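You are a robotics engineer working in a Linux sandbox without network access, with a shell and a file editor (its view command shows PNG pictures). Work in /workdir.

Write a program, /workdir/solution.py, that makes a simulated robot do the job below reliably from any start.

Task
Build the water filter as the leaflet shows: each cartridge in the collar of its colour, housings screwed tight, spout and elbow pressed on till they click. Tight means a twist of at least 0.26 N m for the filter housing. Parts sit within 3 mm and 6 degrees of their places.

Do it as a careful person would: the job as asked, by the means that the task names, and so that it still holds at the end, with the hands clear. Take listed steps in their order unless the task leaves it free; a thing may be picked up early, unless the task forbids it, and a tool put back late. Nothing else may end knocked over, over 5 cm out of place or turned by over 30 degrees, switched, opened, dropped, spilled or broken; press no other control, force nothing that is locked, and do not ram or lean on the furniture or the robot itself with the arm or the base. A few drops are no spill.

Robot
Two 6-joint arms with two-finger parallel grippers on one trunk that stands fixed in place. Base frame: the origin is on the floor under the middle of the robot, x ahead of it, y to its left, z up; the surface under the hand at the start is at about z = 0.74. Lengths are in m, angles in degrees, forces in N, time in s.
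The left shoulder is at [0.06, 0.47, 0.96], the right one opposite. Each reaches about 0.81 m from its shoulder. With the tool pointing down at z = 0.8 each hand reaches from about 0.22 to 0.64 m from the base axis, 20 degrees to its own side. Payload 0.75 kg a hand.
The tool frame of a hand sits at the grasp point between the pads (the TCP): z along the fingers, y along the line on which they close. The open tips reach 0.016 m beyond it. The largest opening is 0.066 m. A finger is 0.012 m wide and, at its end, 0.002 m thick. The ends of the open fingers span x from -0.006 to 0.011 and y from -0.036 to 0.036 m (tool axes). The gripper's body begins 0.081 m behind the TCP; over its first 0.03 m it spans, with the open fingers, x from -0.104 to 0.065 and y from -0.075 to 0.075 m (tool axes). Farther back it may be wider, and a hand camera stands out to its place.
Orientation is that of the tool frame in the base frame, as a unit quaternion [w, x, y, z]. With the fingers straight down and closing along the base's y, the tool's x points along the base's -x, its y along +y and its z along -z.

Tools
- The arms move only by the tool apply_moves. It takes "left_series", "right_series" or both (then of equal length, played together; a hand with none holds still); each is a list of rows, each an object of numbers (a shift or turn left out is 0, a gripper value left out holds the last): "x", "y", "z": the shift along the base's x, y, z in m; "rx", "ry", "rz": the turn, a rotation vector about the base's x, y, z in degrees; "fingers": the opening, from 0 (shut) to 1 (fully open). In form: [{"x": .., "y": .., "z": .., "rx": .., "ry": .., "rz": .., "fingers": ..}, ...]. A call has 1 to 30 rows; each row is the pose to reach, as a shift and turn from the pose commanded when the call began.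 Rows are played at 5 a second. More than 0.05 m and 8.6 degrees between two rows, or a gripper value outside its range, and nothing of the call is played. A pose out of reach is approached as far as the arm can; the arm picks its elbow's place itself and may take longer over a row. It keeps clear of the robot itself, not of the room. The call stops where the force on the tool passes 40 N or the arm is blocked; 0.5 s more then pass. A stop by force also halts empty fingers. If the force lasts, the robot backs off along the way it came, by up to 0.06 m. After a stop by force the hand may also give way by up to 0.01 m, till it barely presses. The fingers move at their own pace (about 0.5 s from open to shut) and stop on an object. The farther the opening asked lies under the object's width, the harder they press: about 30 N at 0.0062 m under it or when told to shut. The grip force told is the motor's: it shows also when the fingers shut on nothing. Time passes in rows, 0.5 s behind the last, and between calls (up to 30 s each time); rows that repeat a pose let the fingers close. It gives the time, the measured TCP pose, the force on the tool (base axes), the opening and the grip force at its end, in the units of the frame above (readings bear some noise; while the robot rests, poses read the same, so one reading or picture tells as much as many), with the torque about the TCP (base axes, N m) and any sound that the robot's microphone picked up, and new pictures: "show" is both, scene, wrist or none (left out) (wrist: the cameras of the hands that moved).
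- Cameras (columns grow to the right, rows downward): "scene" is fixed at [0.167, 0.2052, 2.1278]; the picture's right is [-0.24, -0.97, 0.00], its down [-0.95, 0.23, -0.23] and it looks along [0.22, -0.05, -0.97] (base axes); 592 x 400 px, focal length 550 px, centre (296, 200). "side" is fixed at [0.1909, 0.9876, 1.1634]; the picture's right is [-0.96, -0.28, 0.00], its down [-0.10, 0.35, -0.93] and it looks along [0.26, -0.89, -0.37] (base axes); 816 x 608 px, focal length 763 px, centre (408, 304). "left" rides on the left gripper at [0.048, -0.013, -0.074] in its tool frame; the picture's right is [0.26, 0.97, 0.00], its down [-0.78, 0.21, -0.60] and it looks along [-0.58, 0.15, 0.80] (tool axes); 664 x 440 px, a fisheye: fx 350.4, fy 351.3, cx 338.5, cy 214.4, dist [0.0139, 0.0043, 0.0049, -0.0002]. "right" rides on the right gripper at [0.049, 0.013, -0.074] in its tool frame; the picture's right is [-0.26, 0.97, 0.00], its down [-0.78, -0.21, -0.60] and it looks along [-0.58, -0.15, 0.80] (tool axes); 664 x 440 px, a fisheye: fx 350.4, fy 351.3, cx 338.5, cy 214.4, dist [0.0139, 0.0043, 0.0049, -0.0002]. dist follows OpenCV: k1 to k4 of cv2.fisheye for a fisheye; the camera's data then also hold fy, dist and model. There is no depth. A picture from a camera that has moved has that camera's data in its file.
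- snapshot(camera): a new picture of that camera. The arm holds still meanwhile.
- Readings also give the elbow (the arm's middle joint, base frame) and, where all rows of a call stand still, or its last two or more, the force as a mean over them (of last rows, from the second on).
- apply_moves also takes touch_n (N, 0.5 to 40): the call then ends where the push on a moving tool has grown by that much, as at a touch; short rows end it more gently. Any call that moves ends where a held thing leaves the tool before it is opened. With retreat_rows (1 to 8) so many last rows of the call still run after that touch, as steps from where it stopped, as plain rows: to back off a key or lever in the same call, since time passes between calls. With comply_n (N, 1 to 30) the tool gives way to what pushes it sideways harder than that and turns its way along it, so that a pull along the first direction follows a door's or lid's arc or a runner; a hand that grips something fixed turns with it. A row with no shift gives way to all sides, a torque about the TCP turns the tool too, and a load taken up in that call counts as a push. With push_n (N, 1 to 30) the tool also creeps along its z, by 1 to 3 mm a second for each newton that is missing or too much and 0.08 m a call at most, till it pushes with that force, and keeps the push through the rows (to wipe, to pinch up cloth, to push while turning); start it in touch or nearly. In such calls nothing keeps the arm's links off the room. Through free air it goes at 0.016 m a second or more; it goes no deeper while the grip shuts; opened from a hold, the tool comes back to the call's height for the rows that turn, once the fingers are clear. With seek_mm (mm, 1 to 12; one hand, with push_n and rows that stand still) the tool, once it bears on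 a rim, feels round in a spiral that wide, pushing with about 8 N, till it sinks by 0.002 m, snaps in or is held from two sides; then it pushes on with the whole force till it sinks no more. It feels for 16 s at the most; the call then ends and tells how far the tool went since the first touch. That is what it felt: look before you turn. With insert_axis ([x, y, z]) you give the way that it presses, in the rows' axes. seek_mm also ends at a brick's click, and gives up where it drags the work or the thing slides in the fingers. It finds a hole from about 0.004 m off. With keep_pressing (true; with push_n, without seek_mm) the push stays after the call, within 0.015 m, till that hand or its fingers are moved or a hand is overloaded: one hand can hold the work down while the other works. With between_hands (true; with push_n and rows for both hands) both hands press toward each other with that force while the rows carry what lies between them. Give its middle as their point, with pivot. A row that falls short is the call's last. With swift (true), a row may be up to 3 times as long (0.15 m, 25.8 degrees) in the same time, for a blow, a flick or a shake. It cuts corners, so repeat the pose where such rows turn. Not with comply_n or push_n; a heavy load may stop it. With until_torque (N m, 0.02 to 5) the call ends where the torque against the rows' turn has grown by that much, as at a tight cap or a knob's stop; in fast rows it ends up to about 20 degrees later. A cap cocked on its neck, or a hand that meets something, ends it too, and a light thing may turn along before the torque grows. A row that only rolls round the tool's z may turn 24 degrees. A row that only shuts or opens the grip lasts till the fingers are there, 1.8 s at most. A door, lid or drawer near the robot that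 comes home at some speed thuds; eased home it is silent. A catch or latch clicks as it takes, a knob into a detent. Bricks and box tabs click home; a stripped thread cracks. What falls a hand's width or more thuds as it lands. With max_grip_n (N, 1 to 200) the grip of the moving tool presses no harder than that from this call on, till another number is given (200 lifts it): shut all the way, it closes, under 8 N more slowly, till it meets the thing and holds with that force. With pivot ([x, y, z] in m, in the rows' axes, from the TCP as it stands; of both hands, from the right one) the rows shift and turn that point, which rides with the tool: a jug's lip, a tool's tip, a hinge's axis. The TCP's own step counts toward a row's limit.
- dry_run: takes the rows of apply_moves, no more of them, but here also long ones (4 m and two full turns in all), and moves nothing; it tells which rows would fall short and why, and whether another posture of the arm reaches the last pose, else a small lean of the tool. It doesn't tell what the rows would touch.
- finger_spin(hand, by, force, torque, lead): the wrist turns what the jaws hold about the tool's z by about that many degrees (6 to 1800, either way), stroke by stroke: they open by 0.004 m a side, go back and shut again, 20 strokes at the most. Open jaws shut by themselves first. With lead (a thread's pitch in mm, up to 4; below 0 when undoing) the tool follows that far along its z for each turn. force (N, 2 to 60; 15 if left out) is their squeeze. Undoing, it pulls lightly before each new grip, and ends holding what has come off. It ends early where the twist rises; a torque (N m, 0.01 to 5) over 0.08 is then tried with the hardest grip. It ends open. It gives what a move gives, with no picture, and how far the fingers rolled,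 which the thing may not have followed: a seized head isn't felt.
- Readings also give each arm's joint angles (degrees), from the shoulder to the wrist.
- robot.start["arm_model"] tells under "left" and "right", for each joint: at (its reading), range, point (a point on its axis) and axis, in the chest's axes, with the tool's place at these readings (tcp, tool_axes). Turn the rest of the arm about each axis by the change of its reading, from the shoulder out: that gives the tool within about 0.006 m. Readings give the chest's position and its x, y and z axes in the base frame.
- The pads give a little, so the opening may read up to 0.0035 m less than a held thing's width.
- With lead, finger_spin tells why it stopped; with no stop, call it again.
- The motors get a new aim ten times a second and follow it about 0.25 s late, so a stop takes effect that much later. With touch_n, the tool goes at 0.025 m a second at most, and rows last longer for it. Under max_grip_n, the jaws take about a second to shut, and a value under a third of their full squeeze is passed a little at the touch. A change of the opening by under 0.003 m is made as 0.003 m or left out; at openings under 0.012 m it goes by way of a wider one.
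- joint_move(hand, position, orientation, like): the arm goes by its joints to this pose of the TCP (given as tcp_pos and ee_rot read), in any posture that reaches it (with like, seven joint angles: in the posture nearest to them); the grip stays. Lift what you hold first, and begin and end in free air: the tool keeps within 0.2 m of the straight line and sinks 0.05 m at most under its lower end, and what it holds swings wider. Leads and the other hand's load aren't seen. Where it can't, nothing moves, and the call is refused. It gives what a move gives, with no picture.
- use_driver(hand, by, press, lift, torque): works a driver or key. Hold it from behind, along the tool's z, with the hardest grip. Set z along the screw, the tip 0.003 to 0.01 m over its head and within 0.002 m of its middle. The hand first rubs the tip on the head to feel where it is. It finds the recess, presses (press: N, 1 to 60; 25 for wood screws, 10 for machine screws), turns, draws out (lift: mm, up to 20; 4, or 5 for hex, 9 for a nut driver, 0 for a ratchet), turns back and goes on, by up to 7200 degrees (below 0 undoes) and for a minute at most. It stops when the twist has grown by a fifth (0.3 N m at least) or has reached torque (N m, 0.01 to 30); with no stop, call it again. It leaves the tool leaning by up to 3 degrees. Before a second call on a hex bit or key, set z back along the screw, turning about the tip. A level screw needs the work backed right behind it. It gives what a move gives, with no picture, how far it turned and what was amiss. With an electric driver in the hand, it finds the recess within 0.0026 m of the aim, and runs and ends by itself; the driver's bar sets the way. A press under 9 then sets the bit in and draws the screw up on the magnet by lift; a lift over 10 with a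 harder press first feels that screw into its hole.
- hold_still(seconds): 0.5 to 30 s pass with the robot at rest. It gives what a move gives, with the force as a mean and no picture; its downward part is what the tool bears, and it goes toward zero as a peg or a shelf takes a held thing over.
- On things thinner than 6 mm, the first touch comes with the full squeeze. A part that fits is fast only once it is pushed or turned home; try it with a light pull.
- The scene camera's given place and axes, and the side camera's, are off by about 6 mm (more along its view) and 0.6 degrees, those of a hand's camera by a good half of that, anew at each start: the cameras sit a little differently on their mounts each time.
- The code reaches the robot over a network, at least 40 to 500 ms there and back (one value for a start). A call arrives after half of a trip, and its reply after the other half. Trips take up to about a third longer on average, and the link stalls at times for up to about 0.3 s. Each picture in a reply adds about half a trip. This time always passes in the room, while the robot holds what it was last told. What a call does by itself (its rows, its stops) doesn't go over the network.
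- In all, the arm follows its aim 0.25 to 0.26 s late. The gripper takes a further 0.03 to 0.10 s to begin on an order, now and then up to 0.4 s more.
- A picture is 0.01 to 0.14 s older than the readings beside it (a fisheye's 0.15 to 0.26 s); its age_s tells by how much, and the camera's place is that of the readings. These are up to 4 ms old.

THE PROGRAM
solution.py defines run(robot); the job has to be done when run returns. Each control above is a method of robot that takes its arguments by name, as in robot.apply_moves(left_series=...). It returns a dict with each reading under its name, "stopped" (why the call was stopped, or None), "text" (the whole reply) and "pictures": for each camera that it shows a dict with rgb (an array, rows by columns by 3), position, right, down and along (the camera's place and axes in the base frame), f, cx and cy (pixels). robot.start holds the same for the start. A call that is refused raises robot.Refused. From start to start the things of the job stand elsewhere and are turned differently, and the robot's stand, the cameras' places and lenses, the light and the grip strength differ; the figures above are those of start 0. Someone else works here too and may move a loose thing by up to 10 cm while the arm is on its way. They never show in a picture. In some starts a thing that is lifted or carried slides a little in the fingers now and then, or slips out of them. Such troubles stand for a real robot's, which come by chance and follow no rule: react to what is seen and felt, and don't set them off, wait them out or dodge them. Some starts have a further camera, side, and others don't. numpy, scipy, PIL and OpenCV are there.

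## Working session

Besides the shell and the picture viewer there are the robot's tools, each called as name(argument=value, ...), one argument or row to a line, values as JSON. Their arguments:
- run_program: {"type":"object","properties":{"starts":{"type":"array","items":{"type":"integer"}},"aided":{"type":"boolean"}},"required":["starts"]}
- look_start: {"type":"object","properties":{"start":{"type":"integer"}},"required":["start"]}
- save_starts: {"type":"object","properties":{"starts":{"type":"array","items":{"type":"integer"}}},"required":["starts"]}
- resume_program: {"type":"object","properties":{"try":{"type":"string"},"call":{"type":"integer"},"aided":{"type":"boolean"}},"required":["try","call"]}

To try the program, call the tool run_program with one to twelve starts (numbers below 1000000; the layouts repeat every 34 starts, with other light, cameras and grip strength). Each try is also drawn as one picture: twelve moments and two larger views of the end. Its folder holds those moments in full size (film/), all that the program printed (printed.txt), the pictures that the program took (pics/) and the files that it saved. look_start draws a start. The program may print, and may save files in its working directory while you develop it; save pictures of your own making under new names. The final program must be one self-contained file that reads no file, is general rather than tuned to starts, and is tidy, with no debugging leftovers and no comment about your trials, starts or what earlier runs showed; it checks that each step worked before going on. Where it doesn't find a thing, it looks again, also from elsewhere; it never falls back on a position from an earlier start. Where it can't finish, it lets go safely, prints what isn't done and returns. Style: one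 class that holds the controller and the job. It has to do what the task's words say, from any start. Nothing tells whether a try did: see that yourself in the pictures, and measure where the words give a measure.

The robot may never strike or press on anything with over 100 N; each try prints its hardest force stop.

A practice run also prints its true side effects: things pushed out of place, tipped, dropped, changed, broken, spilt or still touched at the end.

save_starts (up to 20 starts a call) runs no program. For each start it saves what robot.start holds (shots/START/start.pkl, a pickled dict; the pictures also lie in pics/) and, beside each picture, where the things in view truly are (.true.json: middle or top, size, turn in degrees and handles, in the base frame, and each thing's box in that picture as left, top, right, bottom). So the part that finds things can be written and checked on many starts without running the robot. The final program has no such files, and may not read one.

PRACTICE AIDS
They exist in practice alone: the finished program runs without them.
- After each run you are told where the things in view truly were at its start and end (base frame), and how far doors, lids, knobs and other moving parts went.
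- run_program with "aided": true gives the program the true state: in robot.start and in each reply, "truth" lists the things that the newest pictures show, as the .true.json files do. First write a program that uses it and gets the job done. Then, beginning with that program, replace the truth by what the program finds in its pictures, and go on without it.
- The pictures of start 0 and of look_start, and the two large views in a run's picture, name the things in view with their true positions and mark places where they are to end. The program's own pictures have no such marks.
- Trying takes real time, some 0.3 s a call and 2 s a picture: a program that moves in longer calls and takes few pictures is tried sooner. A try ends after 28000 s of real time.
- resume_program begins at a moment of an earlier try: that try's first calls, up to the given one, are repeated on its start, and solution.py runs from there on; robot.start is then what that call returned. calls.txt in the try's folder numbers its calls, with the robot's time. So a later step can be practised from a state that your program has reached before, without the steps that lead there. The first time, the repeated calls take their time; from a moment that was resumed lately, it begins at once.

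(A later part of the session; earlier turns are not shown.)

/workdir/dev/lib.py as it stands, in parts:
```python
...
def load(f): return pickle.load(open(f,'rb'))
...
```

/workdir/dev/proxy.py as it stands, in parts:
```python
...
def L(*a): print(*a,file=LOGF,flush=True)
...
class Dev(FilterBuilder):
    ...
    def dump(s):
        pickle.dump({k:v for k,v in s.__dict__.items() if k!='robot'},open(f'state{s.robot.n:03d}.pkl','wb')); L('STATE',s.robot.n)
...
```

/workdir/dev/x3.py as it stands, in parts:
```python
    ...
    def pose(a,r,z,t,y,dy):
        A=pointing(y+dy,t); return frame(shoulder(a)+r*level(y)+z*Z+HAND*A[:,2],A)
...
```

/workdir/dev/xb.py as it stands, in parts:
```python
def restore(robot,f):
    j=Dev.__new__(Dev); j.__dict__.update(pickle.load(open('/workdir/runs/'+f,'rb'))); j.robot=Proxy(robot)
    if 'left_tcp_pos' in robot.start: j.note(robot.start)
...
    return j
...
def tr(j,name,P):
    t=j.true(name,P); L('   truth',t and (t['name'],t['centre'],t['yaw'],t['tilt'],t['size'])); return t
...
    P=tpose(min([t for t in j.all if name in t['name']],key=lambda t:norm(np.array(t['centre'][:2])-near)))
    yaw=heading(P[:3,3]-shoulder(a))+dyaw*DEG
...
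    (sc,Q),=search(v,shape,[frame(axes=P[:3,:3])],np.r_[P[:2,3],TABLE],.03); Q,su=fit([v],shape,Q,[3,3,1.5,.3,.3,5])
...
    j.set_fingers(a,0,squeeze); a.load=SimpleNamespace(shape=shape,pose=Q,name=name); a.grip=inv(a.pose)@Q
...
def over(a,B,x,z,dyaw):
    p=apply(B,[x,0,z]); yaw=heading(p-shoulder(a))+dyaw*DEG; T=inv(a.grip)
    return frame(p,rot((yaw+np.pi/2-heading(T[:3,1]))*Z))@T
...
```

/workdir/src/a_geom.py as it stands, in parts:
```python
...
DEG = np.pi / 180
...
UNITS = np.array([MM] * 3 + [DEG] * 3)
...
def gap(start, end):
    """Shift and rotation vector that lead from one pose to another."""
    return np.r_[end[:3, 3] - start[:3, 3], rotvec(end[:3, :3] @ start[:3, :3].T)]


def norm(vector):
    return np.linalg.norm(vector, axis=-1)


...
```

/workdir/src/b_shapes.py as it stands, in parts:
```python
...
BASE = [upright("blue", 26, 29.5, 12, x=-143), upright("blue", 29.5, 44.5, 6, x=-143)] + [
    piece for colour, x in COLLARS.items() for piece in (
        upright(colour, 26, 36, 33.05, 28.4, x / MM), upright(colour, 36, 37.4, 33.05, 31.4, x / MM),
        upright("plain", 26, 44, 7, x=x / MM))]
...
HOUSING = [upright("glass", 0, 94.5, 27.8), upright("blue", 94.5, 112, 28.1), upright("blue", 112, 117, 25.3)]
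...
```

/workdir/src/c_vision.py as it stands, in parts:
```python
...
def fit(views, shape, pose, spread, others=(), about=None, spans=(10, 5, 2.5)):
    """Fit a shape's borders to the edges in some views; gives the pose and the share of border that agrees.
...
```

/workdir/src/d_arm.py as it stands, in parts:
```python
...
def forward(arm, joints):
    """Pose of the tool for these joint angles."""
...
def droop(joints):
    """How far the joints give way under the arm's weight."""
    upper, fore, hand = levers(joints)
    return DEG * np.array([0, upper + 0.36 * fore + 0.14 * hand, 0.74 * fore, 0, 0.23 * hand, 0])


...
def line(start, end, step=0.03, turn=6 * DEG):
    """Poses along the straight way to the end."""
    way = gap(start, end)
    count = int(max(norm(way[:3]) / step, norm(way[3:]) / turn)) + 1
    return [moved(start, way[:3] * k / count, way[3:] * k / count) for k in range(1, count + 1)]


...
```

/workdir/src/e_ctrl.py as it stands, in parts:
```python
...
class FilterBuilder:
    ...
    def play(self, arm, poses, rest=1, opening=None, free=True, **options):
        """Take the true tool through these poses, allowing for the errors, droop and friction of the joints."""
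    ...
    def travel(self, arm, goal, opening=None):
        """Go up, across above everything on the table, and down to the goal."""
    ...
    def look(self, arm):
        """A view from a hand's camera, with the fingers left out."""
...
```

```bash
cd /workdir; cat src/c_vision.py src/d_arm.py
```

```text
# ---------------------------------------------------------------- seeing

HUES = {"red": (32, 0.76), "orange": (56, 0.9), "yellow": (80, 0.75), "green": (164, 0.45)}   # hue, strength
PALE = ("white", "grey", "glass", "chrome", "plain", "nothing")


def camera_pose(picture):
    axes = np.column_stack([picture["right"], picture["down"], picture["along"]])
    return frame(picture["position"], Rotation.from_matrix(axes).as_matrix())


def make_view(picture, pose, table_colour=None):
    """A picture with its camera's pose; colours are reckoned against that of the table."""
    raw = picture["rgb"].astype(np.float32)
    smooth = cv2.GaussianBlur(raw, (0, 0), 0.7)
    view = SimpleNamespace(picture=picture, pose=pose, maps={}, table_colour=table_colour,
                           light=cv2.GaussianBlur((raw / 255) ** 2.2 * 255, (0, 0), 0.7),
                           open=np.pad(np.ones(np.subtract(raw.shape[:2], 6), np.float32), 3))
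    if table_colour is None:
        pixels = sample(smooth, project(view, grid(BENCH, BENCH_REACH * 0.8, 0.01))).reshape(-1, 3)
        bright = pixels.mean(1)
        view.table_colour = np.median(pixels[bright >= 0.6 * np.percentile(bright, 90)], 0)
    view.log = np.log((smooth + 10) / (view.table_colour + 10))
    red, green, blue = np.moveaxis(view.log + np.float32([0.07, 0, -0.09]), 2, 0)
    view.chroma = np.dstack([red - green, (red + green) / 2 - blue])
    return view


def likeness(view, colour):
    """Map from 0 to 1 of how much each pixel looks like a material."""
    if colour not in view.maps:
        strength, bright = norm(view.chroma), np.exp(view.log.max(2))
        hue = np.arctan2(view.chroma[..., 1], view.chroma[..., 0])
        if colour in HUES:
            wanted, full = HUES[colour]
            width = (20 if colour == "green" else 9) * DEG
            found = ramp(abs(wrap(hue - wanted * DEG)), 2 * width, width) * ramp(strength / full, 0.27, 0.78)
        elif colour == "blue":
            found = ramp(abs(wrap(hue - 236 * DEG)), 40 * DEG, 20 * DEG) * ramp(strength, 0.22, 0.62)
        elif colour == "glass":
            found = ramp(view.chroma @ level(236 * DEG)[:2], -0.1, 0.12)
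        elif colour == "black":
            found = ramp(bright, 0.75, 0.4) * ramp(strength, 0.45, 0.3)
        elif colour == "white":
            found = ramp(bright, 0.6, 1.0) * ramp(strength, 0.4, 0.2) * (
                ramp(strength, 0.14, 0.05) + ramp(view.log.mean(2), 0, 0.3)) / 2
        else:
            found = ramp(roughness(view), 0.01, 0.09) * ramp(strength, 0.4, 0.25)
        view.maps[colour] = found.astype(np.float32)
    return view.maps[colour]


def roughness(view):
    """Relative change of brightness from pixel to pixel."""
    return cv2.GaussianBlur(np.hypot(*np.gradient(view.log.mean(2))), (0, 0), 0.8)


def project(view, points):
    lens = view.picture
    x, y, z = np.moveaxis((points - view.pose[:3, 3]) @ view.pose[:3, :3], -1, 0)
    if lens.get("model") == "fisheye":
        aside = np.hypot(x, y) + 1e-12
        angle = np.arctan2(aside, z)
        scale = angle * np.polyval([*lens["dist"][::-1], 1], angle ** 2) / aside
    else:
        scale = 1 / np.maximum(z, 1e-3)
    return np.stack([lens["cx"] + lens["f"] * scale * x, lens["cy"] + lens.get("fy", lens["f"]) * scale * y], -1)


def sample(image, pixels):
    places = pixels.reshape(-1, pixels.shape[-2], 2).astype(np.float32)
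    return cv2.remap(image, places, None, cv2.INTER_LINEAR).reshape(pixels.shape[:-1] + image.shape[2:])


def cover(view, corners):
    """Leave out of account whatever lies behind a convex thing."""
    share = np.linspace(0, 1, 5)[:, None, None, None]
    pixels = project(view, (share * corners + (1 - share) * corners[:, None]).reshape(-1, 3))
    hull = cv2.convexHull(pixels.round().astype(np.int32))
    cv2.fillConvexPoly(view.open, hull, 0)
    cv2.polylines(view.open, [hull], True, 0, 7)


def outline(shape, pose, eye, others=(), spacing=0.012):
    """Visible colour borders of a shape: points and outward normals in its own frame, and colours."""
    eye = apply(inv(pose), eye)
    lines = [rims(piece, eye, spacing) for piece in shape]
    points, tangents = np.vstack([line[0] for line in lines]), np.vstack([line[1] for line in lines])
    colours = np.repeat([piece.colour for piece in shape], [len(line[0]) for line in lines])
    rays, reach = unit(points - eye), norm(points - eye)
    normals = unit(np.cross(rays, tangents))
    beside = (rays + np.array([1e-4, -1e-4, 0.0004, -0.0004])[:, None, None] * normals / reach[:, None]).reshape(-1, 3)
    hits = np.array([ray_hits(piece, eye, beside) for piece in shape] + [np.full(len(beside), 9.0)])
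    seen = np.array([piece.colour for piece in shape] + ["nothing"])[hits.argmin(0)].reshape(4, -1)
    own = seen[:2] == colours
    other = np.where(own[0], seen[1], seen[0])
    colours = np.where(np.isin(colours, PALE) & ~np.isin(other, PALE), other, colours)
    keep = (own[0] != own[1]) & (seen[:2] == seen[2:]).all(0) & (colours != "plain")
    keep &= hits.min(0).reshape(4, -1)[:2].min(0) > reach - 0.004
    for other, other_pose in others:
        into = inv(other_pose) @ pose
        for piece in other:
            near = ray_hits(piece, apply(into, eye), beside[2 * len(rays):] @ into[:3, :3].T)
            keep &= near.reshape(2, -1).min(0) > reach
    normals[seen[0] == colours] *= -1
    return points[keep], normals[keep], colours[keep]


def search(view, shape, rests, centre, reach, count=1, margin=0.0025, step=0.002):
    """Slide a shape over the table in each of its resting poses; gives the best few (score, pose)."""
    ends = np.array([apply(rest, piece.ends) for rest in rests for piece in shape]).reshape(-1, 3)
    border = int((norm(ends[:, :2]).max() + max(piece.radius for piece in shape) + margin) / step) + 2
    patch = (0.1 if ends[:, 2].max() > 0.06 else 0.5) * (view.pose[2, 3] - centre[2])
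    patches = np.ceil(np.broadcast_to(reach, 2) / patch).astype(int)
    found = []
    for index in np.ndindex(*patches):
        middle = centre + np.append(((2 * np.array(index) + 1) / patches - 1) * reach, 0)
        spots = grid(middle, reach / patches + border * step, step)
        scores, which = contrast(view, shape, rests, spots, border, margin)
        for _ in range(count):
            i, j = np.unravel_index(scores.argmax(), scores.shape)
            found.append((float(scores[i, j]), moved(rests[which[i, j]], spots[i + border, j + border])))
            cv2.circle(scores, (int(j), int(i)), int(0.03 / step), -1, -1)
    best = []
    for score, pose in sorted(found, key=lambda entry: -entry[0]):
        if all(norm(pose[:3, 3] - other[:3, 3]) > 0.028 for _, other in best):
            best.append((score, pose))
    return best[:count]


def contrast(view, shape, rests, spots, border, margin):
    """How well a shape's colours stand out inside its borders at each spot of a grid, and in which rest."""
    middle, step, eye = spots.mean((0, 1)), spots[1, 0, 0] - spots[0, 0, 0], view.pose[:3, 3]
    rows, columns = np.subtract(spots.shape[:2], 2 * border)
    layers = {}

    def probe(colour, point):
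        key = colour, round(point[2] / 0.003)
        if key not in layers:
            pixels = project(view, spots + key[1] * 0.003 * Z)
            layers[key] = np.array([sample(image, pixels) for image in (likeness(view, colour), view.open)])
        i, j = border + np.round(point[:2] / step).astype(int)
        return layers[key][:, i:i + rows, j:j + columns]

    best, which = np.full((rows, columns), -1, np.float32), np.zeros((rows, columns), int)
    for number, rest in enumerate(rests):
        points, normals, colours = outline(shape, moved(rest, middle), eye, spacing=0.004 / norm(eye - middle))
        total, seen = np.zeros((2, rows, columns), np.float32)
        telling = np.flatnonzero(colours != "grey")
        for k in telling[np.linspace(0, len(telling) - 1, 70).astype(int)] if len(telling) else ():
            inner, outer = (probe(colours[k], apply(rest, points[k] + off * normals[k])) for off in (-0.003, margin))
            clear = inner[1] * outer[1]
            total += clear * (inner[0] - 0.7 * outer[0])
            seen += clear
        score = total / np.maximum(seen, 45)
        which[score > best] = number
        best = np.maximum(best, score)
    return best, which


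def find_edges(view, points, normals, colours, span):
    """Look across each border for its edge: its pixel, its normal, whether in sight and whether found."""
    pixels = project(view, points)
    along = unit(project(view, points + 1e-4 * np.cross(normals, unit(points - view.pose[:3, 3]))) - pixels)
    across = along[:, ::-1] * [-1, 1]
    across *= np.sign(((project(view, points + 1e-4 * normals) - pixels) * across).sum(1))[:, None]
    steps = np.arange(-span - 3, span + 3.1, 0.5)
    lines = pixels[:, None] + steps[:, None] * across[:, None]
    light = sum(sample(view.light, lines + k * along[:, None]) for k in (-1.2, 0, 1.2)) / 3
    slope = norm(light[:, 2:] - light[:, :-2])
    like = np.zeros(lines.shape[:2])
    for colour in set(colours) - set(PALE):
        like[colours == colour] = sample(likeness(view, colour), lines[colours == colour])
    drop = (like[:, :-12] + like[:, 2:-10] - like[:, 10:-2] - like[:, 12:]) / 2
    drop[np.isin(colours, PALE)] = 0.3 * (span <= 5)
    drop *= sample(view.open, lines[:, 6:-6]) > 0.99
    best = (drop.clip(0, 0.6) * np.sqrt(slope[:, 5:-5]) * (1 - 0.3 * (steps[6:-6] / span) ** 2)).argmax(1)
    each = np.arange(len(best))
    peak = best + 3 + np.array([slope[each, best + k] for k in range(3, 8)]).argmax(0)
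    before, top, after = (slope[each, peak + k] for k in (-2, 0, 2))
    offset = steps[peak + 1] + np.clip((before - after) / (before - 2 * top + after - 1e-6) / 2, -1, 1)
    in_sight = sample(view.open, pixels) > 0.99
    return pixels + offset[:, None] * across, across, in_sight, in_sight & (drop[each, best] > 0.2) & (top > 1.5)


def settle(misfit, start, spread, scale):
    """Robust least squares for misfits in pixels, with a prior of this spread about zero."""
    state = np.array(start, float)
    for _ in range(4):
        now = misfit(state)
        slopes = np.array([(misfit(state + step) - now) * 1e5 for step in np.eye(len(state)) * 1e-5]).T
        weights = 1 / (1 + (now / scale) ** 2) * 300 / max(len(now), 60)
        state -= np.linalg.solve(slopes.T * weights @ slopes + np.diag(1 / spread ** 2),
                                 slopes.T * weights @ now + state / spread ** 2)
    return state


def fit(views, shape, pose, spread, others=(), about=None, spans=(10, 5, 2.5)):
    """Fit a shape's borders to the edges in some views; gives the pose and the share of border that agrees.

    The spread tells how far the pose may be off: three lengths in millimetres and three angles in degrees.
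    """
    spread = np.multiply(spread, UNITS) + 1e-7
    state, marks, in_sight = np.zeros(6), [], 0

    def placed(change):
        return moved(pose, change[:3], change[3:], about)

    def misfit(change):
        return np.concatenate([((project(view, apply(placed(change), points)) - pixels) * across).sum(1)
                               for view, points, pixels, across in marks])

    for span in spans:
        marks, in_sight, now = [], 0, placed(state)
        for view in views:
            points, normals, colours = outline(shape, now, view.pose[:3, 3], others)
            if len(points):
                pixels, across, seen, good = find_edges(view, apply(now, points), normals @ now[:3, :3].T, colours, span)
                marks.append((view, points[good], pixels[good], across[good]))
                in_sight += seen.sum()
        if sum(len(mark[1]) for mark in marks) < 8:
            return pose, 0.0
        state = settle(misfit, state, spread, span / 4)
    return placed(state), (abs(misfit(state)) < 1.5).sum() / max(in_sight, 25)


def find_fingers(picture, mount, opening, table_colour):
    """Where the tool's origin lies in the frame of its own camera, told from the edges of the fingers."""
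    view = make_view(picture, mount, table_colour)
    edges = np.vstack([(FINGER_EDGES + Y * opening / 2) * [1, side, 1] for side in (1, -1)])
    points = np.vstack([np.linspace(start, end, 20) for start, end in edges])
    tangents = np.repeat((edges[:, 1] - edges[:, 0]) * np.sign(edges[:, :1, 1]), 20, 0)
    normals = unit(np.cross(tangents, points - mount[:3, 3]))
    shifts = MM * np.array(list(itertools.product(range(-12, 13), repeat=3)))[:, None]
    dark = cv2.GaussianBlur(likeness(view, "black"), (0, 0), 3)
    inner, outer = (sample(dark, project(view, points + off * normals + shifts)).sum(1) for off in (-MM, MM))
    shift = shifts[(inner - outer).argmax(), 0]
    for span in (8, 4, 2.5):
        pixels, across, _, good = find_edges(view, points + shift, normals, np.repeat("black", len(points)), span)
        if good.sum() > 30:
            shift = settle(lambda change: ((project(view, points + change) - pixels) * across).sum(1)[good],
                           shift, np.full(3, 4 * MM), span / 4)
    return apply(inv(mount), shift)


# ---------------------------------------------------------------- the arms

SIDES = {"left": 1, "right": -1}
UPPER_ARM, FOREARM, HAND = 0.3059, 0.3, 0.1997
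STRETCH = 0.597                                         # the farthest that a wrist is taken from its shoulder
ROW_KEYS = ("x", "y", "z", "rx", "ry", "rz")
WIDEST = 0.066
FLANGE = rot(90 * DEG * Y)
# Joints: azimuth, lean of the upper arm, elbow, twist of the forearm, wrist pitch, roll.
JOINT_RANGE = DEG * np.array([[-100, -60, -84, -120, 14, -165], [100, 78, 65, 120, 118, 165]])
# What an arm may be off by: six joint zeros, the sag of three joints, and the place of its camera.
ERROR_SPREAD = np.r_[DEG * np.array([1.5, 0.5, 0.7, 2.5, 2, 2.5, 0.4, 0.4, 0.4]), [3.5 * MM] * 3, [0.35 * DEG] * 3]


def shoulder(arm):
    return np.array([0.06, 0.47 * SIDES[arm.hand], 0.96])


def forward(arm, joints):
    """Pose of the tool for these joint angles."""
    azimuth, lean, bend, twist, pitch, roll = joints
    upper = rot(azimuth * Z) @ rot(lean * Y)
    fore = upper @ rot(bend * Y)
    axes = fore @ rot(twist * X) @ rot(pitch * Y) @ rot(roll * X) @ FLANGE
    return frame(shoulder(arm) + UPPER_ARM * upper[:, 2] + FOREARM * fore[:, 0] + HAND * axes[:, 2], axes)


def wrist_of(arm, poses):
    return poses[..., :3, 3] - HAND * poses[..., :3, 2] - shoulder(arm)


def backward(arm, poses):
    """Joint angles, elbow up, for one pose of the tool or for many."""
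    wrist = wrist_of(arm, poses)
    span = norm(wrist)
    at_elbow = np.arccos(np.clip((UPPER_ARM ** 2 + FOREARM ** 2 - span ** 2) / (2 * UPPER_ARM * FOREARM), -1, 1))
    at_shoulder = np.arctan2(FOREARM * np.sin(at_elbow), UPPER_ARM - FOREARM * np.cos(at_elbow))
    azimuth, lean, bend = heading(wrist.T), np.arccos(wrist[..., 2] / span) - at_shoulder, np.pi / 2 - at_elbow
    fore = Rotation.from_euler("ZY", np.stack([azimuth, lean + bend], -1))
    hand = (fore.inv() * Rotation.from_matrix(poses[..., :3, :3] @ FLANGE.T)).as_matrix()
    return np.stack([azimuth, lean, bend, np.arctan2(hand[..., 1, 0], -hand[..., 2, 0]),
                     np.arccos(hand[..., 0, 0].clip(-1, 1)), np.arctan2(hand[..., 0, 1], hand[..., 0, 2])], -1)


def reaches(arm, poses):
    joints = backward(arm, poses)
    return (norm(wrist_of(arm, poses)) <= STRETCH) & ((joints > JOINT_RANGE[0]) & (joints < JOINT_RANGE[1])).all(-1)


def levers(joints):
    """How far the upper arm, the forearm and the hand stick out level, each as a share of its length."""
    _, lean, bend, twist, pitch, _ = joints
    fore = lean + bend
    return np.sin(lean), np.cos(fore), np.cos(fore) * np.cos(pitch) - np.sin(fore) * np.sin(pitch) * np.cos(twist)


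def droop(joints):
    """How far the joints give way under the arm's weight."""
    upper, fore, hand = levers(joints)
    return DEG * np.array([0, upper + 0.36 * fore + 0.14 * hand, 0.74 * fore, 0, 0.23 * hand, 0])


def friction(joints):
    """How far turning joints trail their command."""
    return DEG * np.array([0.21, 0.4 + 0.5 * levers(joints)[0], 0.48, 0.15, 0.12, 0.33])


def joint_errors(errors, joints):
    """By how much the true joint angles exceed those that are read."""
    upper, _, hand = levers(joints)
    return errors[:6] + [0, errors[6] * upper, errors[7] * hand, 0, errors[8] * hand, 0]


def tool_pose(arm, read, errors):
    return forward(arm, read + joint_errors(errors, read))


def camera_mount(arm, errors):
    return moved(arm.mount, errors[9:12], errors[12:])


def pointing(yaw, tilt):
    """Axes of a tool that closes level and leans by the tilt from straight down toward the yaw."""
    return rot(yaw * Z) @ rot((np.pi - tilt) * Y)


def raised(arm, pose, height):
    """The pose lifted to a height, and drawn in toward the shoulder where the arm would be too short."""
    pose = moved(pose, max(height - pose[2, 3], 0) * Z)
    wrist = wrist_of(arm, pose)
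    excess = norm(wrist[:2]) - np.sqrt(STRETCH ** 2 - wrist[2] ** 2)
    return moved(pose, -max(excess, 0) * level(heading(wrist)))


def line(start, end, step=0.03, turn=6 * DEG):
    """Poses along the straight way to the end."""
    way = gap(start, end)
    count = int(max(norm(way[:3]) / step, norm(way[3:]) / turn)) + 1
    return [moved(start, way[:3] * k / count, way[3:] * k / count) for k in range(1, count + 1)]


def hand_points(opening):
    """Points on the skin of a hand, in the tool frame."""
    share = np.linspace(0, 1, 7)[:, None, None] ** 1.5
    wedge = FINGER_PIECES[0, :4] * (1 - share) + FINGER_PIECES[0, 4:] * share
    finger = np.vstack([*wedge, *(wedge[:, :2] + wedge[:, 2:]) / 2, FINGER_PIECES[1]]) + Y * opening / 2
    body = [*itertools.product((-30, 0, 30), range(-75, 76, 25), (-78, -110)),
            *itertools.product((48, 67), (-28, 0, 28), (-70, -100)),
            *itertools.product((-112, -90, -60), (-25, 0, 25), (-80, -115)),
            *itertools.product((-45, 0, 45), (-40, 0, 40), (-150, -200))]
    return np.vstack([finger, finger * [1, -1, 1], MM * np.array(body)])
```

```bash
cd /workdir; cat src/e_ctrl.py; cat dev/proxy.py dev/xb.py dev/x2.py dev/b.sh dev/s.sh dev/lib.py
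```

```text
# ---------------------------------------------------------------- controller and job

class FilterBuilder:
    """Drives the two arms and builds the water filter with them."""

    def __init__(self, robot):
        self.robot = robot
        self.arms = [SimpleNamespace(hand=hand, errors=np.zeros(15), table_colour=None,
                                     sights=[], tips=[], load=None, grip=None) for hand in SIDES]
        self.note(robot.start)
        for arm in self.arms:
            arm.mount = inv(arm.pose) @ camera_pose(robot.start["pictures"][arm.hand])
            arm.command = forward(arm, arm.read - droop(arm.read))
        self.base, self.parts = None, []

    # ------------------------------------------------------------ moving

    def note(self, reply):
        for arm in self.arms:
            axes = Rotation.from_quat(np.roll(reply[arm.hand + "_ee_rot"], -1)).as_matrix()
            self.note_pose(arm, frame(reply[arm.hand + "_tcp_pos"], axes))
            arm.opening = reply[arm.hand + "_grip_width"]
        self.reply = reply
        return reply

    def note_pose(self, arm, pose):
        arm.read = backward(arm, pose)
        arm.pose = tool_pose(arm, arm.read, arm.errors)

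    def send(self, arm, rows, **options):
        return self.note(self.robot.apply_moves(**{arm.hand + "_series": rows}, **options))

    def play(self, arm, poses, rest=1, opening=None, free=True, **options):
        """Take the true tool through these poses, allowing for the errors, droop and friction of the joints."""
        joints, commands = arm.read, [arm.command]
        lead = np.clip(backward(arm, arm.command) + droop(joints) - joints, -friction(joints), friction(joints))
        for true in backward(arm, np.array(poses)):
            wanted = true - joint_errors(arm.errors, true - joint_errors(arm.errors, true))
            turning = abs(wanted - joints) > 0.08 * DEG
            lead = np.where(turning, friction(wanted) * np.sign(wanted - joints), lead)
            joints = np.where(turning, wanted, joints)
            commands += line(commands[-1], forward(arm, wanted + lead - droop(wanted)), 0.049, 8.5 * DEG)
        commands += commands[-1:] * rest
        fingers = {} if opening is None else {"fingers": min(opening / WIDEST, 1.0)}
        for first in range(0, len(commands) - 1, 30):
            origin, *batch = commands[first:first + 31]
            ways = [gap(origin, pose) / [1, 1, 1, DEG, DEG, DEG] for pose in batch]
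            reply = self.send(arm, [dict(zip(ROW_KEYS, way.tolist()), **fingers) for way in ways], **options)
            if reply["stopped"] or "out of reach" in reply["text"]:
                arm.command = forward(arm, arm.read - droop(arm.read) / 2)
                return False
        arm.command = commands[-1]
        if free:
            miss = 0.7 * gap(forward(arm, wanted), forward(arm, arm.read))
            arm.command = moved(arm.command, miss[:3], miss[3:])
        return True

    def go(self, arm, goal, step=0.02, within=MM, tries=4):
        """Move straight to a pose through free air and correct until the readings agree with it."""
        for _ in range(tries):
            miss = gap(arm.pose, goal)
            if norm(miss[:3]) < within and norm(miss[3:]) < within / 0.1:
                break
            self.play(arm, line(arm.pose, goal, step))

    def travel(self, arm, goal, opening=None):
        """Go up, across above everything on the table, and down to the goal."""
        points = hand_points(WIDEST)
        if arm.load:
            points = np.vstack([points, apply(arm.grip, skin(arm.load.shape))])
        tops = [apply(part.pose, skin(part.shape))[:, 2].max() for part in self.parts if part is not arm.load]
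        floor = max(tops + [TABLE + 0.12]) + 0.025

        def clear(pose):
            return raised(arm, pose, floor - (points @ pose[2, :3]).min())

        start, end = backward(arm, clear(arm.pose)), backward(arm, clear(goal))
        count = int(max(abs(end - start) / DEG / [3.5, 4, 6, 7, 7, 7])) + 2
        rise, fall = ([raised(arm, pose, z) for z in np.arange(pose[2, 3], clear(pose)[2, 3], 0.03)]
                      for pose in (arm.pose, goal))
        across = [clear(forward(arm, joints)) for joints in np.linspace(start, end, count)]
        return self.play(arm, rise[1:] + across + fall[::-1], opening=opening)

    def park(self, arm):
        yaw = SIDES[arm.hand] * 50 * DEG
        spot = frame(shoulder(arm) + 0.3 * level(yaw) + 0.12 * Z, pointing(yaw, 0))
        if norm(gap(arm.pose, spot)[:3]) > 0.04:
            self.travel(arm, spot)

    def set_fingers(self, arm, opening, squeeze=200):
        return self.send(arm, [{"fingers": min(opening / WIDEST, 1.0)}], max_grip_n=squeeze)

    # ------------------------------------------------------------ looking

    def look(self, arm):
        """A view from a hand's camera, with the fingers left out."""
        picture = self.robot.snapshot(camera=arm.hand)["pictures"][arm.hand]
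        self.note_pose(arm, camera_pose(picture) @ inv(arm.mount))
        view = make_view(picture, arm.pose @ camera_mount(arm, arm.errors), arm.table_colour)
        arm.table_colour = view.table_colour
        for side, piece in itertools.product((1, -1), FINGER_PIECES):
            cover(view, apply(arm.pose, (piece + Y * arm.opening / 2) * [1, side, 1]))
        return view

    def viewpoint(self, arm, target, away, roll=0.0, aside=0.0, tilts=range(10, 70, 5)):
        """A pose from which the hand's camera sees the target clear of the fingers."""
        yaw = heading(target - shoulder(arm)) + aside
        for extra, tilt in itertools.product((0, 0.05, 0.1, 0.2), tilts):
            axes = pointing(yaw, tilt * DEG) @ rot(roll * Z)
            eye = target - (away + extra) * axes @ unit(arm.mount[:3, 2] + 0.7 * Z)
            pose = frame(eye - axes @ arm.mount[:3, 3], axes)
            if reaches(arm, pose) and apply(pose, hand_points(WIDEST))[:, 2].min() > TABLE + 0.15:
                return pose
        return None

    def calibrate(self):
        """Learn each arm's errors from how the base looks to its camera in several postures."""
        for arm in self.arms:
            for roll, aside, least in ((0, 0, 5), (70, 30, 30), (130, -20, 15), (0, 25, 25), (-70, -30, 35),
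                                       (-130, 20, 25)):
                pose = self.viewpoint(arm, self.base[:3, 3], 0.27, roll * DEG, aside * DEG, range(least, 70, 5))
                if pose is None:
                    continue
                self.travel(arm, pose)
                view = self.look(arm)
                rests = [frame(axes=rot(yaw * DEG * Z) @ self.base[:3, :3]) for yaw in (-6, -3, 0, 3, 6)]
                (_, pose), = search(view, BASE, rests, self.base[:3, 3], 0.06)
                pose, support = fit([view], BASE, pose, [10, 10, 10, 4, 4, 4], spans=(12, 8, 4, 2.5))
                if support > 0.6:
                    arm.sights.append((arm.read, inv(pose) @ view.pose))
                    if len(arm.tips) < 3:
                        arm.tips.append(find_fingers(view.picture, arm.mount, arm.opening, arm.table_colour))
                    self.solve_errors()
            self.park(arm)

    def solve_errors(self):
        def misfit(state):
            base, terms = moved(self.base, [*state[30:32] * 0.01, 0], state[32] * DEG * Z), [state]
            for arm, errors in zip(self.arms, state[:30].reshape(2, 15) * ERROR_SPREAD):
                mount = camera_mount(arm, errors)
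                terms += [gap(tool_pose(arm, read, errors) @ mount, base @ eye) / UNITS / np.repeat([0.6, 0.15], 3)
                          for read, eye in arm.sights]
                if arm.tips:
                    terms += [apply(mount, np.median(arm.tips, 0)) / (0.4 * MM)] * 4
            return np.concatenate(terms)

        start = np.concatenate([arm.errors / ERROR_SPREAD for arm in self.arms] + [np.zeros(3)])
        state = least_squares(misfit, start, loss="soft_l1", ftol=1e-5).x
        self.base = moved(self.base, [*state[30:32] * 0.01, 0], state[32] * DEG * Z)
        for arm, errors in zip(self.arms, state[:30].reshape(2, 15) * ERROR_SPREAD):
            arm.errors, arm.pose = errors, tool_pose(arm, arm.read, errors)


import pickle, time, os
np.set_printoptions(precision=1,suppress=True,linewidth=200)
LOGF=open('log.txt','w')
def L(*a): print(*a,file=LOGF,flush=True)
class Proxy:
    def __init__(s,r): s.r=r; s.start=r.start; s.Refused=r.Refused; s.n=0; s.truth=r.start.get('truth'); s.last=r.start; s.t0=time.time(); s.job=None
    def __getattr__(s,name):
        def f(**kw):
            s.n+=1; t=time.time(); r=getattr(s.r,name)(**kw); dt=time.time()-t
            if r.get('truth') and r.get('pictures'): s.truth=r['truth']
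            if name=='snapshot': L(f'  [{s.n}] snap',kw['camera'],'%.1fs'%dt); return r
            s.last=r; h=kw.get('hand') or ('left' if 'left_series' in kw else 'right')
            extra=[l for l in r['text'].split('\n') if not l.startswith(('clock','left_','right_','chest','left joints','right joints'))]
            L(f'  [{s.n}]',name[:6],h[0],len(kw.get(h+'_series',[])),{k:v for k,v in kw.items() if 'series' not in k} or '','t%.0f'%r['clock'],'%.1fs'%dt,np.array(r[h+'_tcp_pos'])*1e3,'F',r[h+'_contact_force'],'Mz',r[h+'_moment'][2],'w%.1f/%.0f'%(r[h+'_grip_width']*1e3,r[h+'_grip_force']),*extra)
            return r
        return f
class Dev(FilterBuilder):
    def look(s,arm):
        v=super().look(arm)
        pickle.dump(dict(picture=v.picture,pose=v.pose,table_colour=v.table_colour,tool=arm.pose,opening=arm.opening,truth=s.robot.truth,base=s.base,hand=arm.hand,grip=arm.grip),open(f'v{s.robot.n:03d}.pkl','wb')); return v
    def play(s,arm,poses,**k):
        r=super().play(arm,poses,**k); L('       miss',gap(poses[-1],arm.pose)/UNITS); return r
    def dump(s):
        pickle.dump({k:v for k,v in s.__dict__.items() if k!='robot'},open(f'state{s.robot.n:03d}.pkl','wb')); L('STATE',s.robot.n)
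    def true(s,name,near=None):
        T=[t for t in s.robot.truth or [] if name in t['name']]
        return min(T,key=lambda t:0 if near is None else norm(np.array(t['centre'])-near[:3,3]),default=None)
def tpose(t):
    T=frame([*t['centre'][:2],t['centre'][2]-t['size'][2]/2],rot(t['yaw']*DEG*Z))
    return T@frame([0,-.0075,0]) if 'elbow' in t['name'] else T
def restore(robot,f):
    j=Dev.__new__(Dev); j.__dict__.update(pickle.load(open('/workdir/runs/'+f,'rb'))); j.robot=Proxy(robot)
    if 'left_tcp_pos' in robot.start: j.note(robot.start)
    for a in j.arms: a.command=a.command if np.shape(getattr(a,'command',0))==(4,4) else forward(a,a.read-droop(a.read))
    return j
PAD=np.array([.004,0,.009])
def grasp(P,z,yaw,tilt,low=.0007,side=0):
    A=pointing(yaw,tilt*DEG); T=frame(P[:3,3]+z*Z-A@(PAD+side*Y),A)
    return moved(T,max(0,P[2,3]+low-apply(T,FINGER_PIECES[0])[:,2].min())*Z)
def tr(j,name,P):
    t=j.true(name,P); L('   truth',t and (t['name'],t['centre'],t['yaw'],t['tilt'],t['size'])); return t
def xpick(j,a,name,shape,near,z,dyaw,tilt,squeeze=200,opening=.066,side=0):
    P=tpose(min([t for t in j.all if name in t['name']],key=lambda t:norm(np.array(t['centre'][:2])-near)))
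    yaw=heading(P[:3,3]-shoulder(a))+dyaw*DEG
    j.travel(a,grasp(P,z,yaw,tilt,side=side)@frame(-.05*Z),opening); v=j.look(a)
    (sc,Q),=search(v,shape,[frame(axes=P[:3,:3])],np.r_[P[:2,3],TABLE],.03); Q,su=fit([v],shape,Q,[3,3,1.5,.3,.3,5])
    L(name,'found',sc,su,gap(P,Q)/UNITS); G=grasp(Q,z,yaw,tilt,side=side); j.go(a,G); L('miss',gap(G,a.pose)/UNITS)
    j.set_fingers(a,0,squeeze); a.load=SimpleNamespace(shape=shape,pose=Q,name=name); a.grip=inv(a.pose)@Q
def xhand(j,a):
    v=j.look(a); Q,su=fit([v],a.load.shape,a.pose@a.grip,[3,3,3,4,4,4],about=a.pose[:3,3],spans=(16,8,4,2.5)); L('inhand',su,gap(a.grip,inv(a.pose)@Q)/UNITS,'at',Q[:3,3]/MM,Q[:2,2]/DEG); a.grip=inv(a.pose)@Q; tr(j,a.load.name,Q)
    B,su=fit([v],BASE,j.base,[2,2,2,.3,.3,.3],others=[(a.load.shape,Q)]); L('base',su,gap(j.base,B)/UNITS); tr(j,'filter base',B)
    return B if su>.5 else j.base
def over(a,B,x,z,dyaw):
    p=apply(B,[x,0,z]); yaw=heading(p-shoulder(a))+dyaw*DEG; T=inv(a.grip)
    return frame(p,rot((yaw+np.pi/2-heading(T[:3,1]))*Z))@T
def leave(j,a,w=.066):
    j.set_fingers(a,w); n=a.load.name; a.load=None; P=a.pose; j.play(a,line(a.pose,a.pose@frame(-.05*Z)),rest=1); j.look(a); tr(j,n,P)
def run(robot):
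    j=restore(robot,'009_start2/state047.pkl'); a=j.arms[0]; a.load.shape=HOUSING
    a.grip=pickle.load(open('/workdir/runs/009_start2/v043.pkl','rb'))['grip']; B=xhand(j,a); j.base=B
    j.play(a,line(a.pose,over(a,B,-.082,.09,0),.01)+[over(a,B,-.082,z,0) for z in(.075,.06,.045)]); xhand(j,a)
    j.play(a,line(a.pose,over(a,B,-.082,.026,0),.005),free=False); xhand(j,a); j.dump()
    for k in range(2):
        j.send(a,[dict(rz=-8.*i) for i in range(1,11)],until_torque=.4); xhand(j,a)
    j.note(j.robot.finger_spin(hand='left',by=720,force=25,torque=.4,lead=3)); j.look(a); tr(j,'filter housing',a.pose); tr(j,'filter base',a.pose)
#!/bin/bash
cd /workdir; cat src/*.py dev/proxy.py "$@" > solution.py; python3 -m py_compile solution.py
#!/bin/bash
cd /workdir; d=${1:-$(ls -d runs/* | tail -1)}; date; echo $d; cat $d/log.txt | sed 's/apply_ //; s/\[ */[/g' | tr -s ' ' | cut -c1-${2:-330}; tail -1 $d/calls.txt; python3 dev/mont.py dev/a.png ${3:-4} ${4:-0.55} $(ls $d/pics/*.png | tail -12)
import glob,pickle,sys,time,json
sys.path.insert(0,'/workdir/dev')
for _f in sorted(glob.glob('/workdir/src/*.py')): exec(compile(open(_f).read(),_f,'exec'))
from mont import mont
from lay import things
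from scipy.optimize import least_squares
np.set_printoptions(precision=2,suppress=True,linewidth=200)
def load(f): return pickle.load(open(f,'rb'))
def draw(v,items,z=2,crop=None,spacing=.012):
    im=cv2.resize(v.picture['rgb'][...,::-1],None,fx=z,fy=z,interpolation=cv2.INTER_CUBIC); U=[]
    for it in items:
        uv=project(v,apply(it[1],outline(it[0],it[1],v.pose[:3,3],spacing=spacing)[0])); U.append(uv)
        for u in uv: cv2.circle(im,tuple((((u+.5)*z-.5)*16).round().clip(-1e6,1e6).astype(int).tolist()),12,it[2] if len(it)>2 else (0,255,0),-1,cv2.LINE_AA,4)
    if crop:
        u=U[0]; c=(u.min(0)+u.max(0))/2*z; im=cv2.warpAffine(im,np.float32([[1,0,round(crop[0]/2-c[0])],[0,1,round(crop[1]/2-c[1])]]),crop)
    return im
SH={'housing seal':SEAL,'centring ring':RING,'filter housing':HOUSING,'inlet elbow':ELBOW,'sediment cartridge':CARTRIDGES['yellow'],'carbon cartridge':CARTRIDGES['black'],'resin cartridge':CARTRIDGES['orange'],'filter base':BASE}
def tpose(t):
    T=frame([*t['centre'][:2],.74],rot(t['yaw']*DEG*Z))
    return T@frame([0,-.0075,0]) if 'elbow' in t['name'] else T

def spose(t,flip):
    return None
def lv(f):
    c=load(f); v=make_view(c['picture'],c['pose'],c['table_colour']); v.c=c
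    for sg in(1,-1):
        for p in FINGER_PIECES: cover(v,apply(c['tool'],(p+Y*c['opening']/2)*[1,sg,1]))
    return v
def tp(t):
    T=frame([*t['centre'][:2],t['centre'][2]-t['size'][2]/2],rot(t['yaw']*DEG*Z))
    return T@frame([0,-.0075,0]) if 'elbow' in t['name'] else T
```

View /workdir/start0/pics/000_side.png

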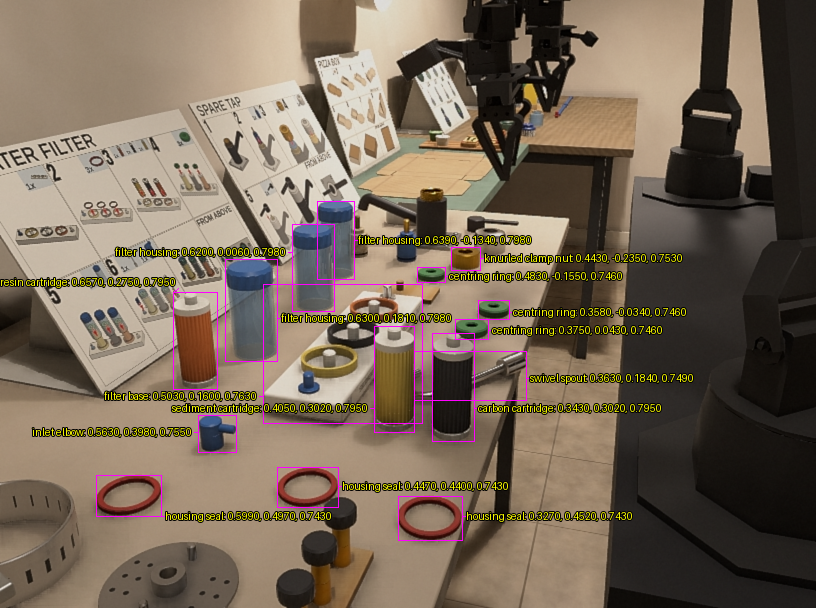

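```bash
cd /workdir; cat runs/009_start2/log.txt | sed 's/apply_ //; s/\[ */[/g' | tr -s ' ' | cut -c1-220 | tail -42; echo; cat runs/011_start2/log.txt | sed 's/apply_ //; s/\[ */[/g' | tr -s ' ' | cut -c1-300; ls runs/009_start2; cat dev/lay.py; cat dev/t10.py
```

```text
 [33] l 3 t270 1.8s [454.8 181.7 932.2] F [0.0, 0.7, -4.2] Mz -0.09 w65.5/0 
 miss [0.9 -1.3 -0. 0. -0. 0.3]
 [34] snap left 2.4s
 truth ('centring ring', [0.457, 0.186, 0.872], -88.0, 0, [0.046, 0.046, 0.012])
STATE 34
 [35] l 11 t274 3.8s [578.4 211.3 904.2] F [-16.6, 7.8, -2.3] Mz 0.09 w65.5/0 
 miss [-0.1 -0.7 -2.1 0.1 0.1 0.1]
 [36] snap left 2.3s
filter housing found 0.8638933300971985 0.6585365853658537 [-1. 0.3 -1.6 -0.1 -0.2 -3. ]
 [37] l 4 t276 2.3s [576.2 211.3 848.8] F [4.9, -2.6, 3.2] Mz 0.09 w65.5/0 
 miss [-2. -0.6 -5.9 -0.2 0.4 0.2]
 [38] l 2 t277 1.3s [576.2 212.9 850. ] F [-14.6, 6.9, -1.2] Mz 0.11 w65.5/0 
 miss [-2.1 1. -4.7 0.3 0.4 -0.1]
 [39] l 2 t279 1.2s [578.8 211.7 856.9] F [-17.5, 7.5, -1.7] Mz -0.05 w65.5/0 
 miss [0.5 -0.2 2.2 0. 0. -0.2]
 [40] l 2 t280 1.3s [578.6 211.7 852.7] F [18.3, -9.8, -0.9] Mz -0.11 w65.5/0 
 miss [0.3 -0.2 -2. 0.1 0. 0.2]
miss [0.3 -0.2 -2. 0.1 0. 0.2]
 [41] l 1 {'max_grip_n': 200} t282 2.9s [578.5 212.2 852.7] F [18.7, -10.2, 0.2] Mz -0.09 w55.0/33 
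 [42] l 11 t285 5.6s [463.9 180.7 1005.1] F [13.2, -9.2, 2.2] Mz 0.09 w55.0/33 
 miss [3.4 -2.5 1.2 0.1 0.5 -0.1]
 [43] snap left 2.4s
inhand 0.6821705426356589 [1.4 -0.2 4.6 1.2 3.8 0.9] at [457.9 183.3 886.8] [4.3 -1.4]
 truth ('filter housing', [0.46, 0.183, 0.951], -123.0, 1, [0.056, 0.056, 0.117])
base 0.9041666666666667 [1.1 -1.1 -0. 0.1 0. 0.3]
 truth ('filter base', [0.459, 0.103, 0.763], -88.0, 0, [0.33, 0.092, 0.046])
 [44] l 2 t287 2.8s [454.2 184.5 999.3] F [12.2, -8.3, 1.7] Mz -0.04 w55.0/33 
 miss [-0.4 0.7 -0.3 0.1 -0.1 0.1]
 [45] snap left 2.3s
inhand 0.5968992248062015 [0.2 0. -0.3 0.1 -0.1 0.9] at [457.6 184.7 881. ] [-0.3 -0. ]
 truth ('filter housing', [0.455, 0.186, 0.945], -123.0, 4, [0.056, 0.056, 0.117])
base 0.888 [1. -0.8 0.1 0.2 0.1 0.3]
 truth ('filter base', [0.459, 0.103, 0.763], -88.0, 0, [0.33, 0.092, 0.046])
STATE 45
 [46] l 7 t290 5.3s [452.9 184.5 968.9] F [1.5, -0.1, 1.8] Mz -0.13 w55.0/33 
 miss [-1.9 0.9 0.6 -0.2 -0.2 0.1]
 [47] snap left 2.3s
inhand 0.5748031496062992 [0.1 0.1 0.1 -0. 0.1 -0.4] at [456.6 184.1 850.4] [-0.2 0.2]
 truth ('filter housing', [0.454, 0.185, 0.915], -123.0, 4, [0.056, 0.056, 0.117])
base 0.7975708502024291 [1. -0.7 -0.1 0.2 -0.1 0.4]
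 truth ('filter base', [0.459, 0.103, 0.763], -88.0, 0, [0.33, 0.092, 0.046])
STATE 47

 [1] snap left 2.8s
inhand 0.5289855072463768 [-5.7 -6.4 2.9 4.8 -0. 0.4] at [458.6 174.7 852.3] [-1.2 5.3]
 truth ('filter housing', [0.454, 0.185, 0.915], -123.0, 4, [0.056, 0.056, 0.117])
base 0.8170212765957446 [1. -0.8 0.2 0.1 -0.1 0.4]
 truth ('filter base', [0.459, 0.103, 0.763], -88.0, 0, [0.33, 0.092, 0.046])
 [2] l 7 t294 8.3s [451.9 180.1 895.4] F [2.6, -1.0, 2.8] Mz -0.07 w55.0/33
 miss [-2.4 -2.6 -7.3 0.2 0.7 -0. ]
 [3] snap left 3.2s
inhand 0.5763888888888888 [10.3 -2.9 -3. 1.5 5.1 -0.6] at [443.8 185.1 781. ] [5.6 -1.9]
 truth ('filter housing', [0.451, 0.185, 0.841], -123.0, 5, [0.056, 0.056, 0.117])
base 0.8346456692913385 [-0.1 0.2 -0.3 0.1 0. -0. ]
 truth ('filter base', [0.459, 0.103, 0.763], -88.0, 0, [0.33, 0.092, 0.046])
 [4] l 4 t297 6.2s [451.5 179.5 888.1] F [4.4, -3.9, 6.5] Mz -0.1 w55.0/33
 miss [-2.9 -2.9 6.7 -0.5 0. -0.5]
 [5] snap left 3.1s
inhand 0.5286624203821656 [8.2 -0.7 -1.1 0.8 5.1 1.2] at [447.8 184.3 773.5] [4.5 -2.1]
 truth ('filter housing', [0.455, 0.184, 0.834], -123.0, 7, [0.056, 0.056, 0.117])
base 0.9080459770114943 [0.1 0.3 -0.4 -0.1 -0.1 -0.1]
 truth ('filter base', [0.459, 0.103, 0.763], -88.0, 0, [0.33, 0.092, 0.046])
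STATE 5
 [6] l 10 {'until_torque': 0.4} t301 13.5s [448.4 182.7 887.5] F [-10.7, 5.8, 1.0] Mz 0.15 w55.0/33
 [7] snap left 3.5s
inhand 0.5028248587570622 [12.3 8.1 -0.8 -4. 8.9 2.7] at [463.5 190.3 773.6] [-7.8 -9.1]
 truth ('filter housing', [0.455, 0.184, 0.834], 158.0, 6, [0.056, 0.056, 0.117])
base 0.8163265306122449 [0.2 -0.8 -0.5 -0.1 -0.1 -0. ]
 truth ('filter base', [0.46, 0.103, 0.763], -88.0, 0, [0.33, 0.092, 0.046])
 [8] l 10 {'until_torque': 0.4} t304 10.0s [456.2 194.4 887.3] F [-11.7, 11.2, 2.2] Mz 0.2 w55.0/33
 [9] snap left 2.8s
inhand 0.575 [-3.4 3.7 1.4 -2.4 -2.4 1.5] at [459.9 174.9 773.2] [-6. 9.5]
 truth ('filter housing', [0.457, 0.187, 0.834], 80.0, 7, [0.056, 0.056, 0.117])
base 0.7485380116959064 [-0.1 -1.1 -0.1 -0.1 -0.1 -0.1]
 truth ('filter base', [0.46, 0.103, 0.763], -88.0, 0, [0.33, 0.092, 0.046])
 [10] finger l 0 {'hand': 'left', 'by': 720, 'force': 25, 'torque': 0.4, 'lead': 3} t373 98.0s [457.1 194.9 883. ] F [-2.8, 2.2, 1.8] Mz 0.15 w65.9/0 fingers rolled: 54.0 strokes: 4
 [11] snap left 2.9s
 truth ('filter housing', [0.457, 0.188, 0.833], 29.0, 7, [0.056, 0.056, 0.117])
 truth ('filter base', [0.46, 0.103, 0.763], -88.0, 0, [0.33, 0.092, 0.046])
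calls.txt
film
film.png
log.txt
pics
printed.txt
solution.py
state034.pkl
state045.pkl
state047.pkl
v002.pkl
v008.pkl
v010.pkl
v016.pkl
v018.pkl
v025.pkl
v031.pkl
v034.pkl
v036.pkl
v043.pkl
v045.pkl
v047.pkl
import json,glob,pickle,numpy as np
def things(s):
    T={}
    out=[]
    for f in glob.glob(f'/workdir/shots/{s}/pics/*.true.json'):
        for t in json.load(open(f))['things']:
            k=(t['name'],tuple(t.get('centre',t.get('top',[0]))))
            if k not in T: T[k]=t; out.append(t)
    return out
if __name__=='__main__':
    import collections
    by=collections.defaultdict(list)
    for s in range(34):
        T=things(s)
        d=pickle.load(open(f'/workdir/shots/{s}/start.pkl','rb'))
        for t in T: by[t['name']].append(t)
        b=[t for t in T if t['name']=='filter base'][0]
        sp=[t for t in T if t['name']=='swivel spout']
        el=[t for t in T if t['name']=='inlet elbow']
        print(s,len(T),'side' in d['pictures'],b['centre'],b['yaw'],'| sp',[(t['centre'],t['yaw'],t['tilt']) for t in sp],'| el',[(t['centre'][:2],t['yaw'],t['tilt']) for t in el], d['pictures']['scene']['position'].round(2),d['pictures']['scene']['f'])
    for n,v in by.items():
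        c=np.array([t['centre'] for t in v]); print(n,len(v),c.min(0),c.max(0),set(tuple(t['size']) for t in v),set(t['tilt'] for t in v))
exec(open('/workdir/dev/lib.py').read())
import collections
UP=[np.eye(4)]; turns=lambda T,n:[frame(axes=rot(a*Z))@T for a in np.arange(n)*2*np.pi/n]
SP=[r for f in(-1,1) for r in turns(frame([0,0,.008],rot(f*93*DEG*Y))@frame([0,.015,-.08]),72)]
R=collections.defaultdict(list); W=collections.defaultdict(list); ims=[]; tm=collections.Counter()
for s in range(34):
    c=load(f'shots/{s}/start.pkl')['pictures']['scene']; v=make_view(c,camera_pose(c)); T=things(s)
    for n,S in list(SH.items())[:-1]+[('swivel spout',SPOUT)]:
        t0=time.time(); tr=np.array([t['centre'][:2] for t in T if t['name']==n])
        f=search(v,S,SP if 'spout' in n else turns(np.eye(4),12) if 'elbow' in n else UP,BENCH,BENCH_REACH,len(tr)+1,margin=.012 if 'spout' in n else .005); tm[n]+=time.time()-t0
        for sc,p in f: (R if norm(tr-p[:2,3]).min()<.04 else W)[n].append((round(sc,2),s))
        if 'spout' in n: im=draw(v,[(S,f[0][1])],2,(200,200),.005); cv2.putText(im,'%d %.2f %.2f'%(s,f[0][0],f[1][0]),(4,16),0,.5,(0,255,255),2); ims.append(im)
for n in R: print(n,round(tm[n]/34,2),len(R[n]),np.percentile([r[0] for r in R[n]],[0,10,25,50,90]),sorted(W[n])[::-1][:6])
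mont(ims,9,'dev/a.png')
```

```bash
cd /workdir; cat > dev/x2.py <<'E'
def now(j,name,P):
    T=[t for t in j.reply.get('truth') or [] if name in t['name']]
    t=min(T,key=lambda t:norm(np.array(t['centre'])-P[:3,3]),default=None); L('   now',t and (t['centre'],t['yaw'],t['tilt']), t and {k:v for k,v in t.items() if k not in('centre','yaw','tilt','size','box','name')})
def run(robot):
    j=restore(robot,'009_start2/state034.pkl'); a=j.arms[0]; a.command=forward(a,a.read-droop(a.read))
    xpick(j,a,'filter housing',HOUSING,[.578,.211],.107,0,0)
    B=j.base
    j.travel(a,over(a,B,-.082,.15,100)); v=j.look(a)
    B,su=fit([v],BASE,j.base,[2,2,2,.3,.3,.3],others=[(a.load.shape,a.pose@a.grip)]); L('base',su,gap(j.base,B)/UNITS,'roll',a.read/DEG); tr(j,'filter housing',a.pose); tr(j,'centring',a.pose)
    j.play(a,line(a.pose,over(a,B,-.082,.045,100),.015)); j.look(a); tr(j,'filter housing',a.pose)
    j.play(a,line(a.pose,over(a,B,-.082,.024,100),.005),free=False); j.look(a); tr(j,'filter housing',a.pose); j.B=B; j.dump()
    yaw=100
    for k in range(4):
        P=[over(a,B,-.082,.024,yaw-7*i) for i in range(1,9)]; yaw-=56
        ok=j.play(a,P,free=False,until_torque=.6); now(j,'filter housing',a.pose); j.look(a); tr(j,'filter housing',a.pose); tr(j,'filter base',a.pose)
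        if not ok: break
    j.dump()
E
dev/b.sh dev/xb.py dev/x2.py
```

```text
(no output)
```

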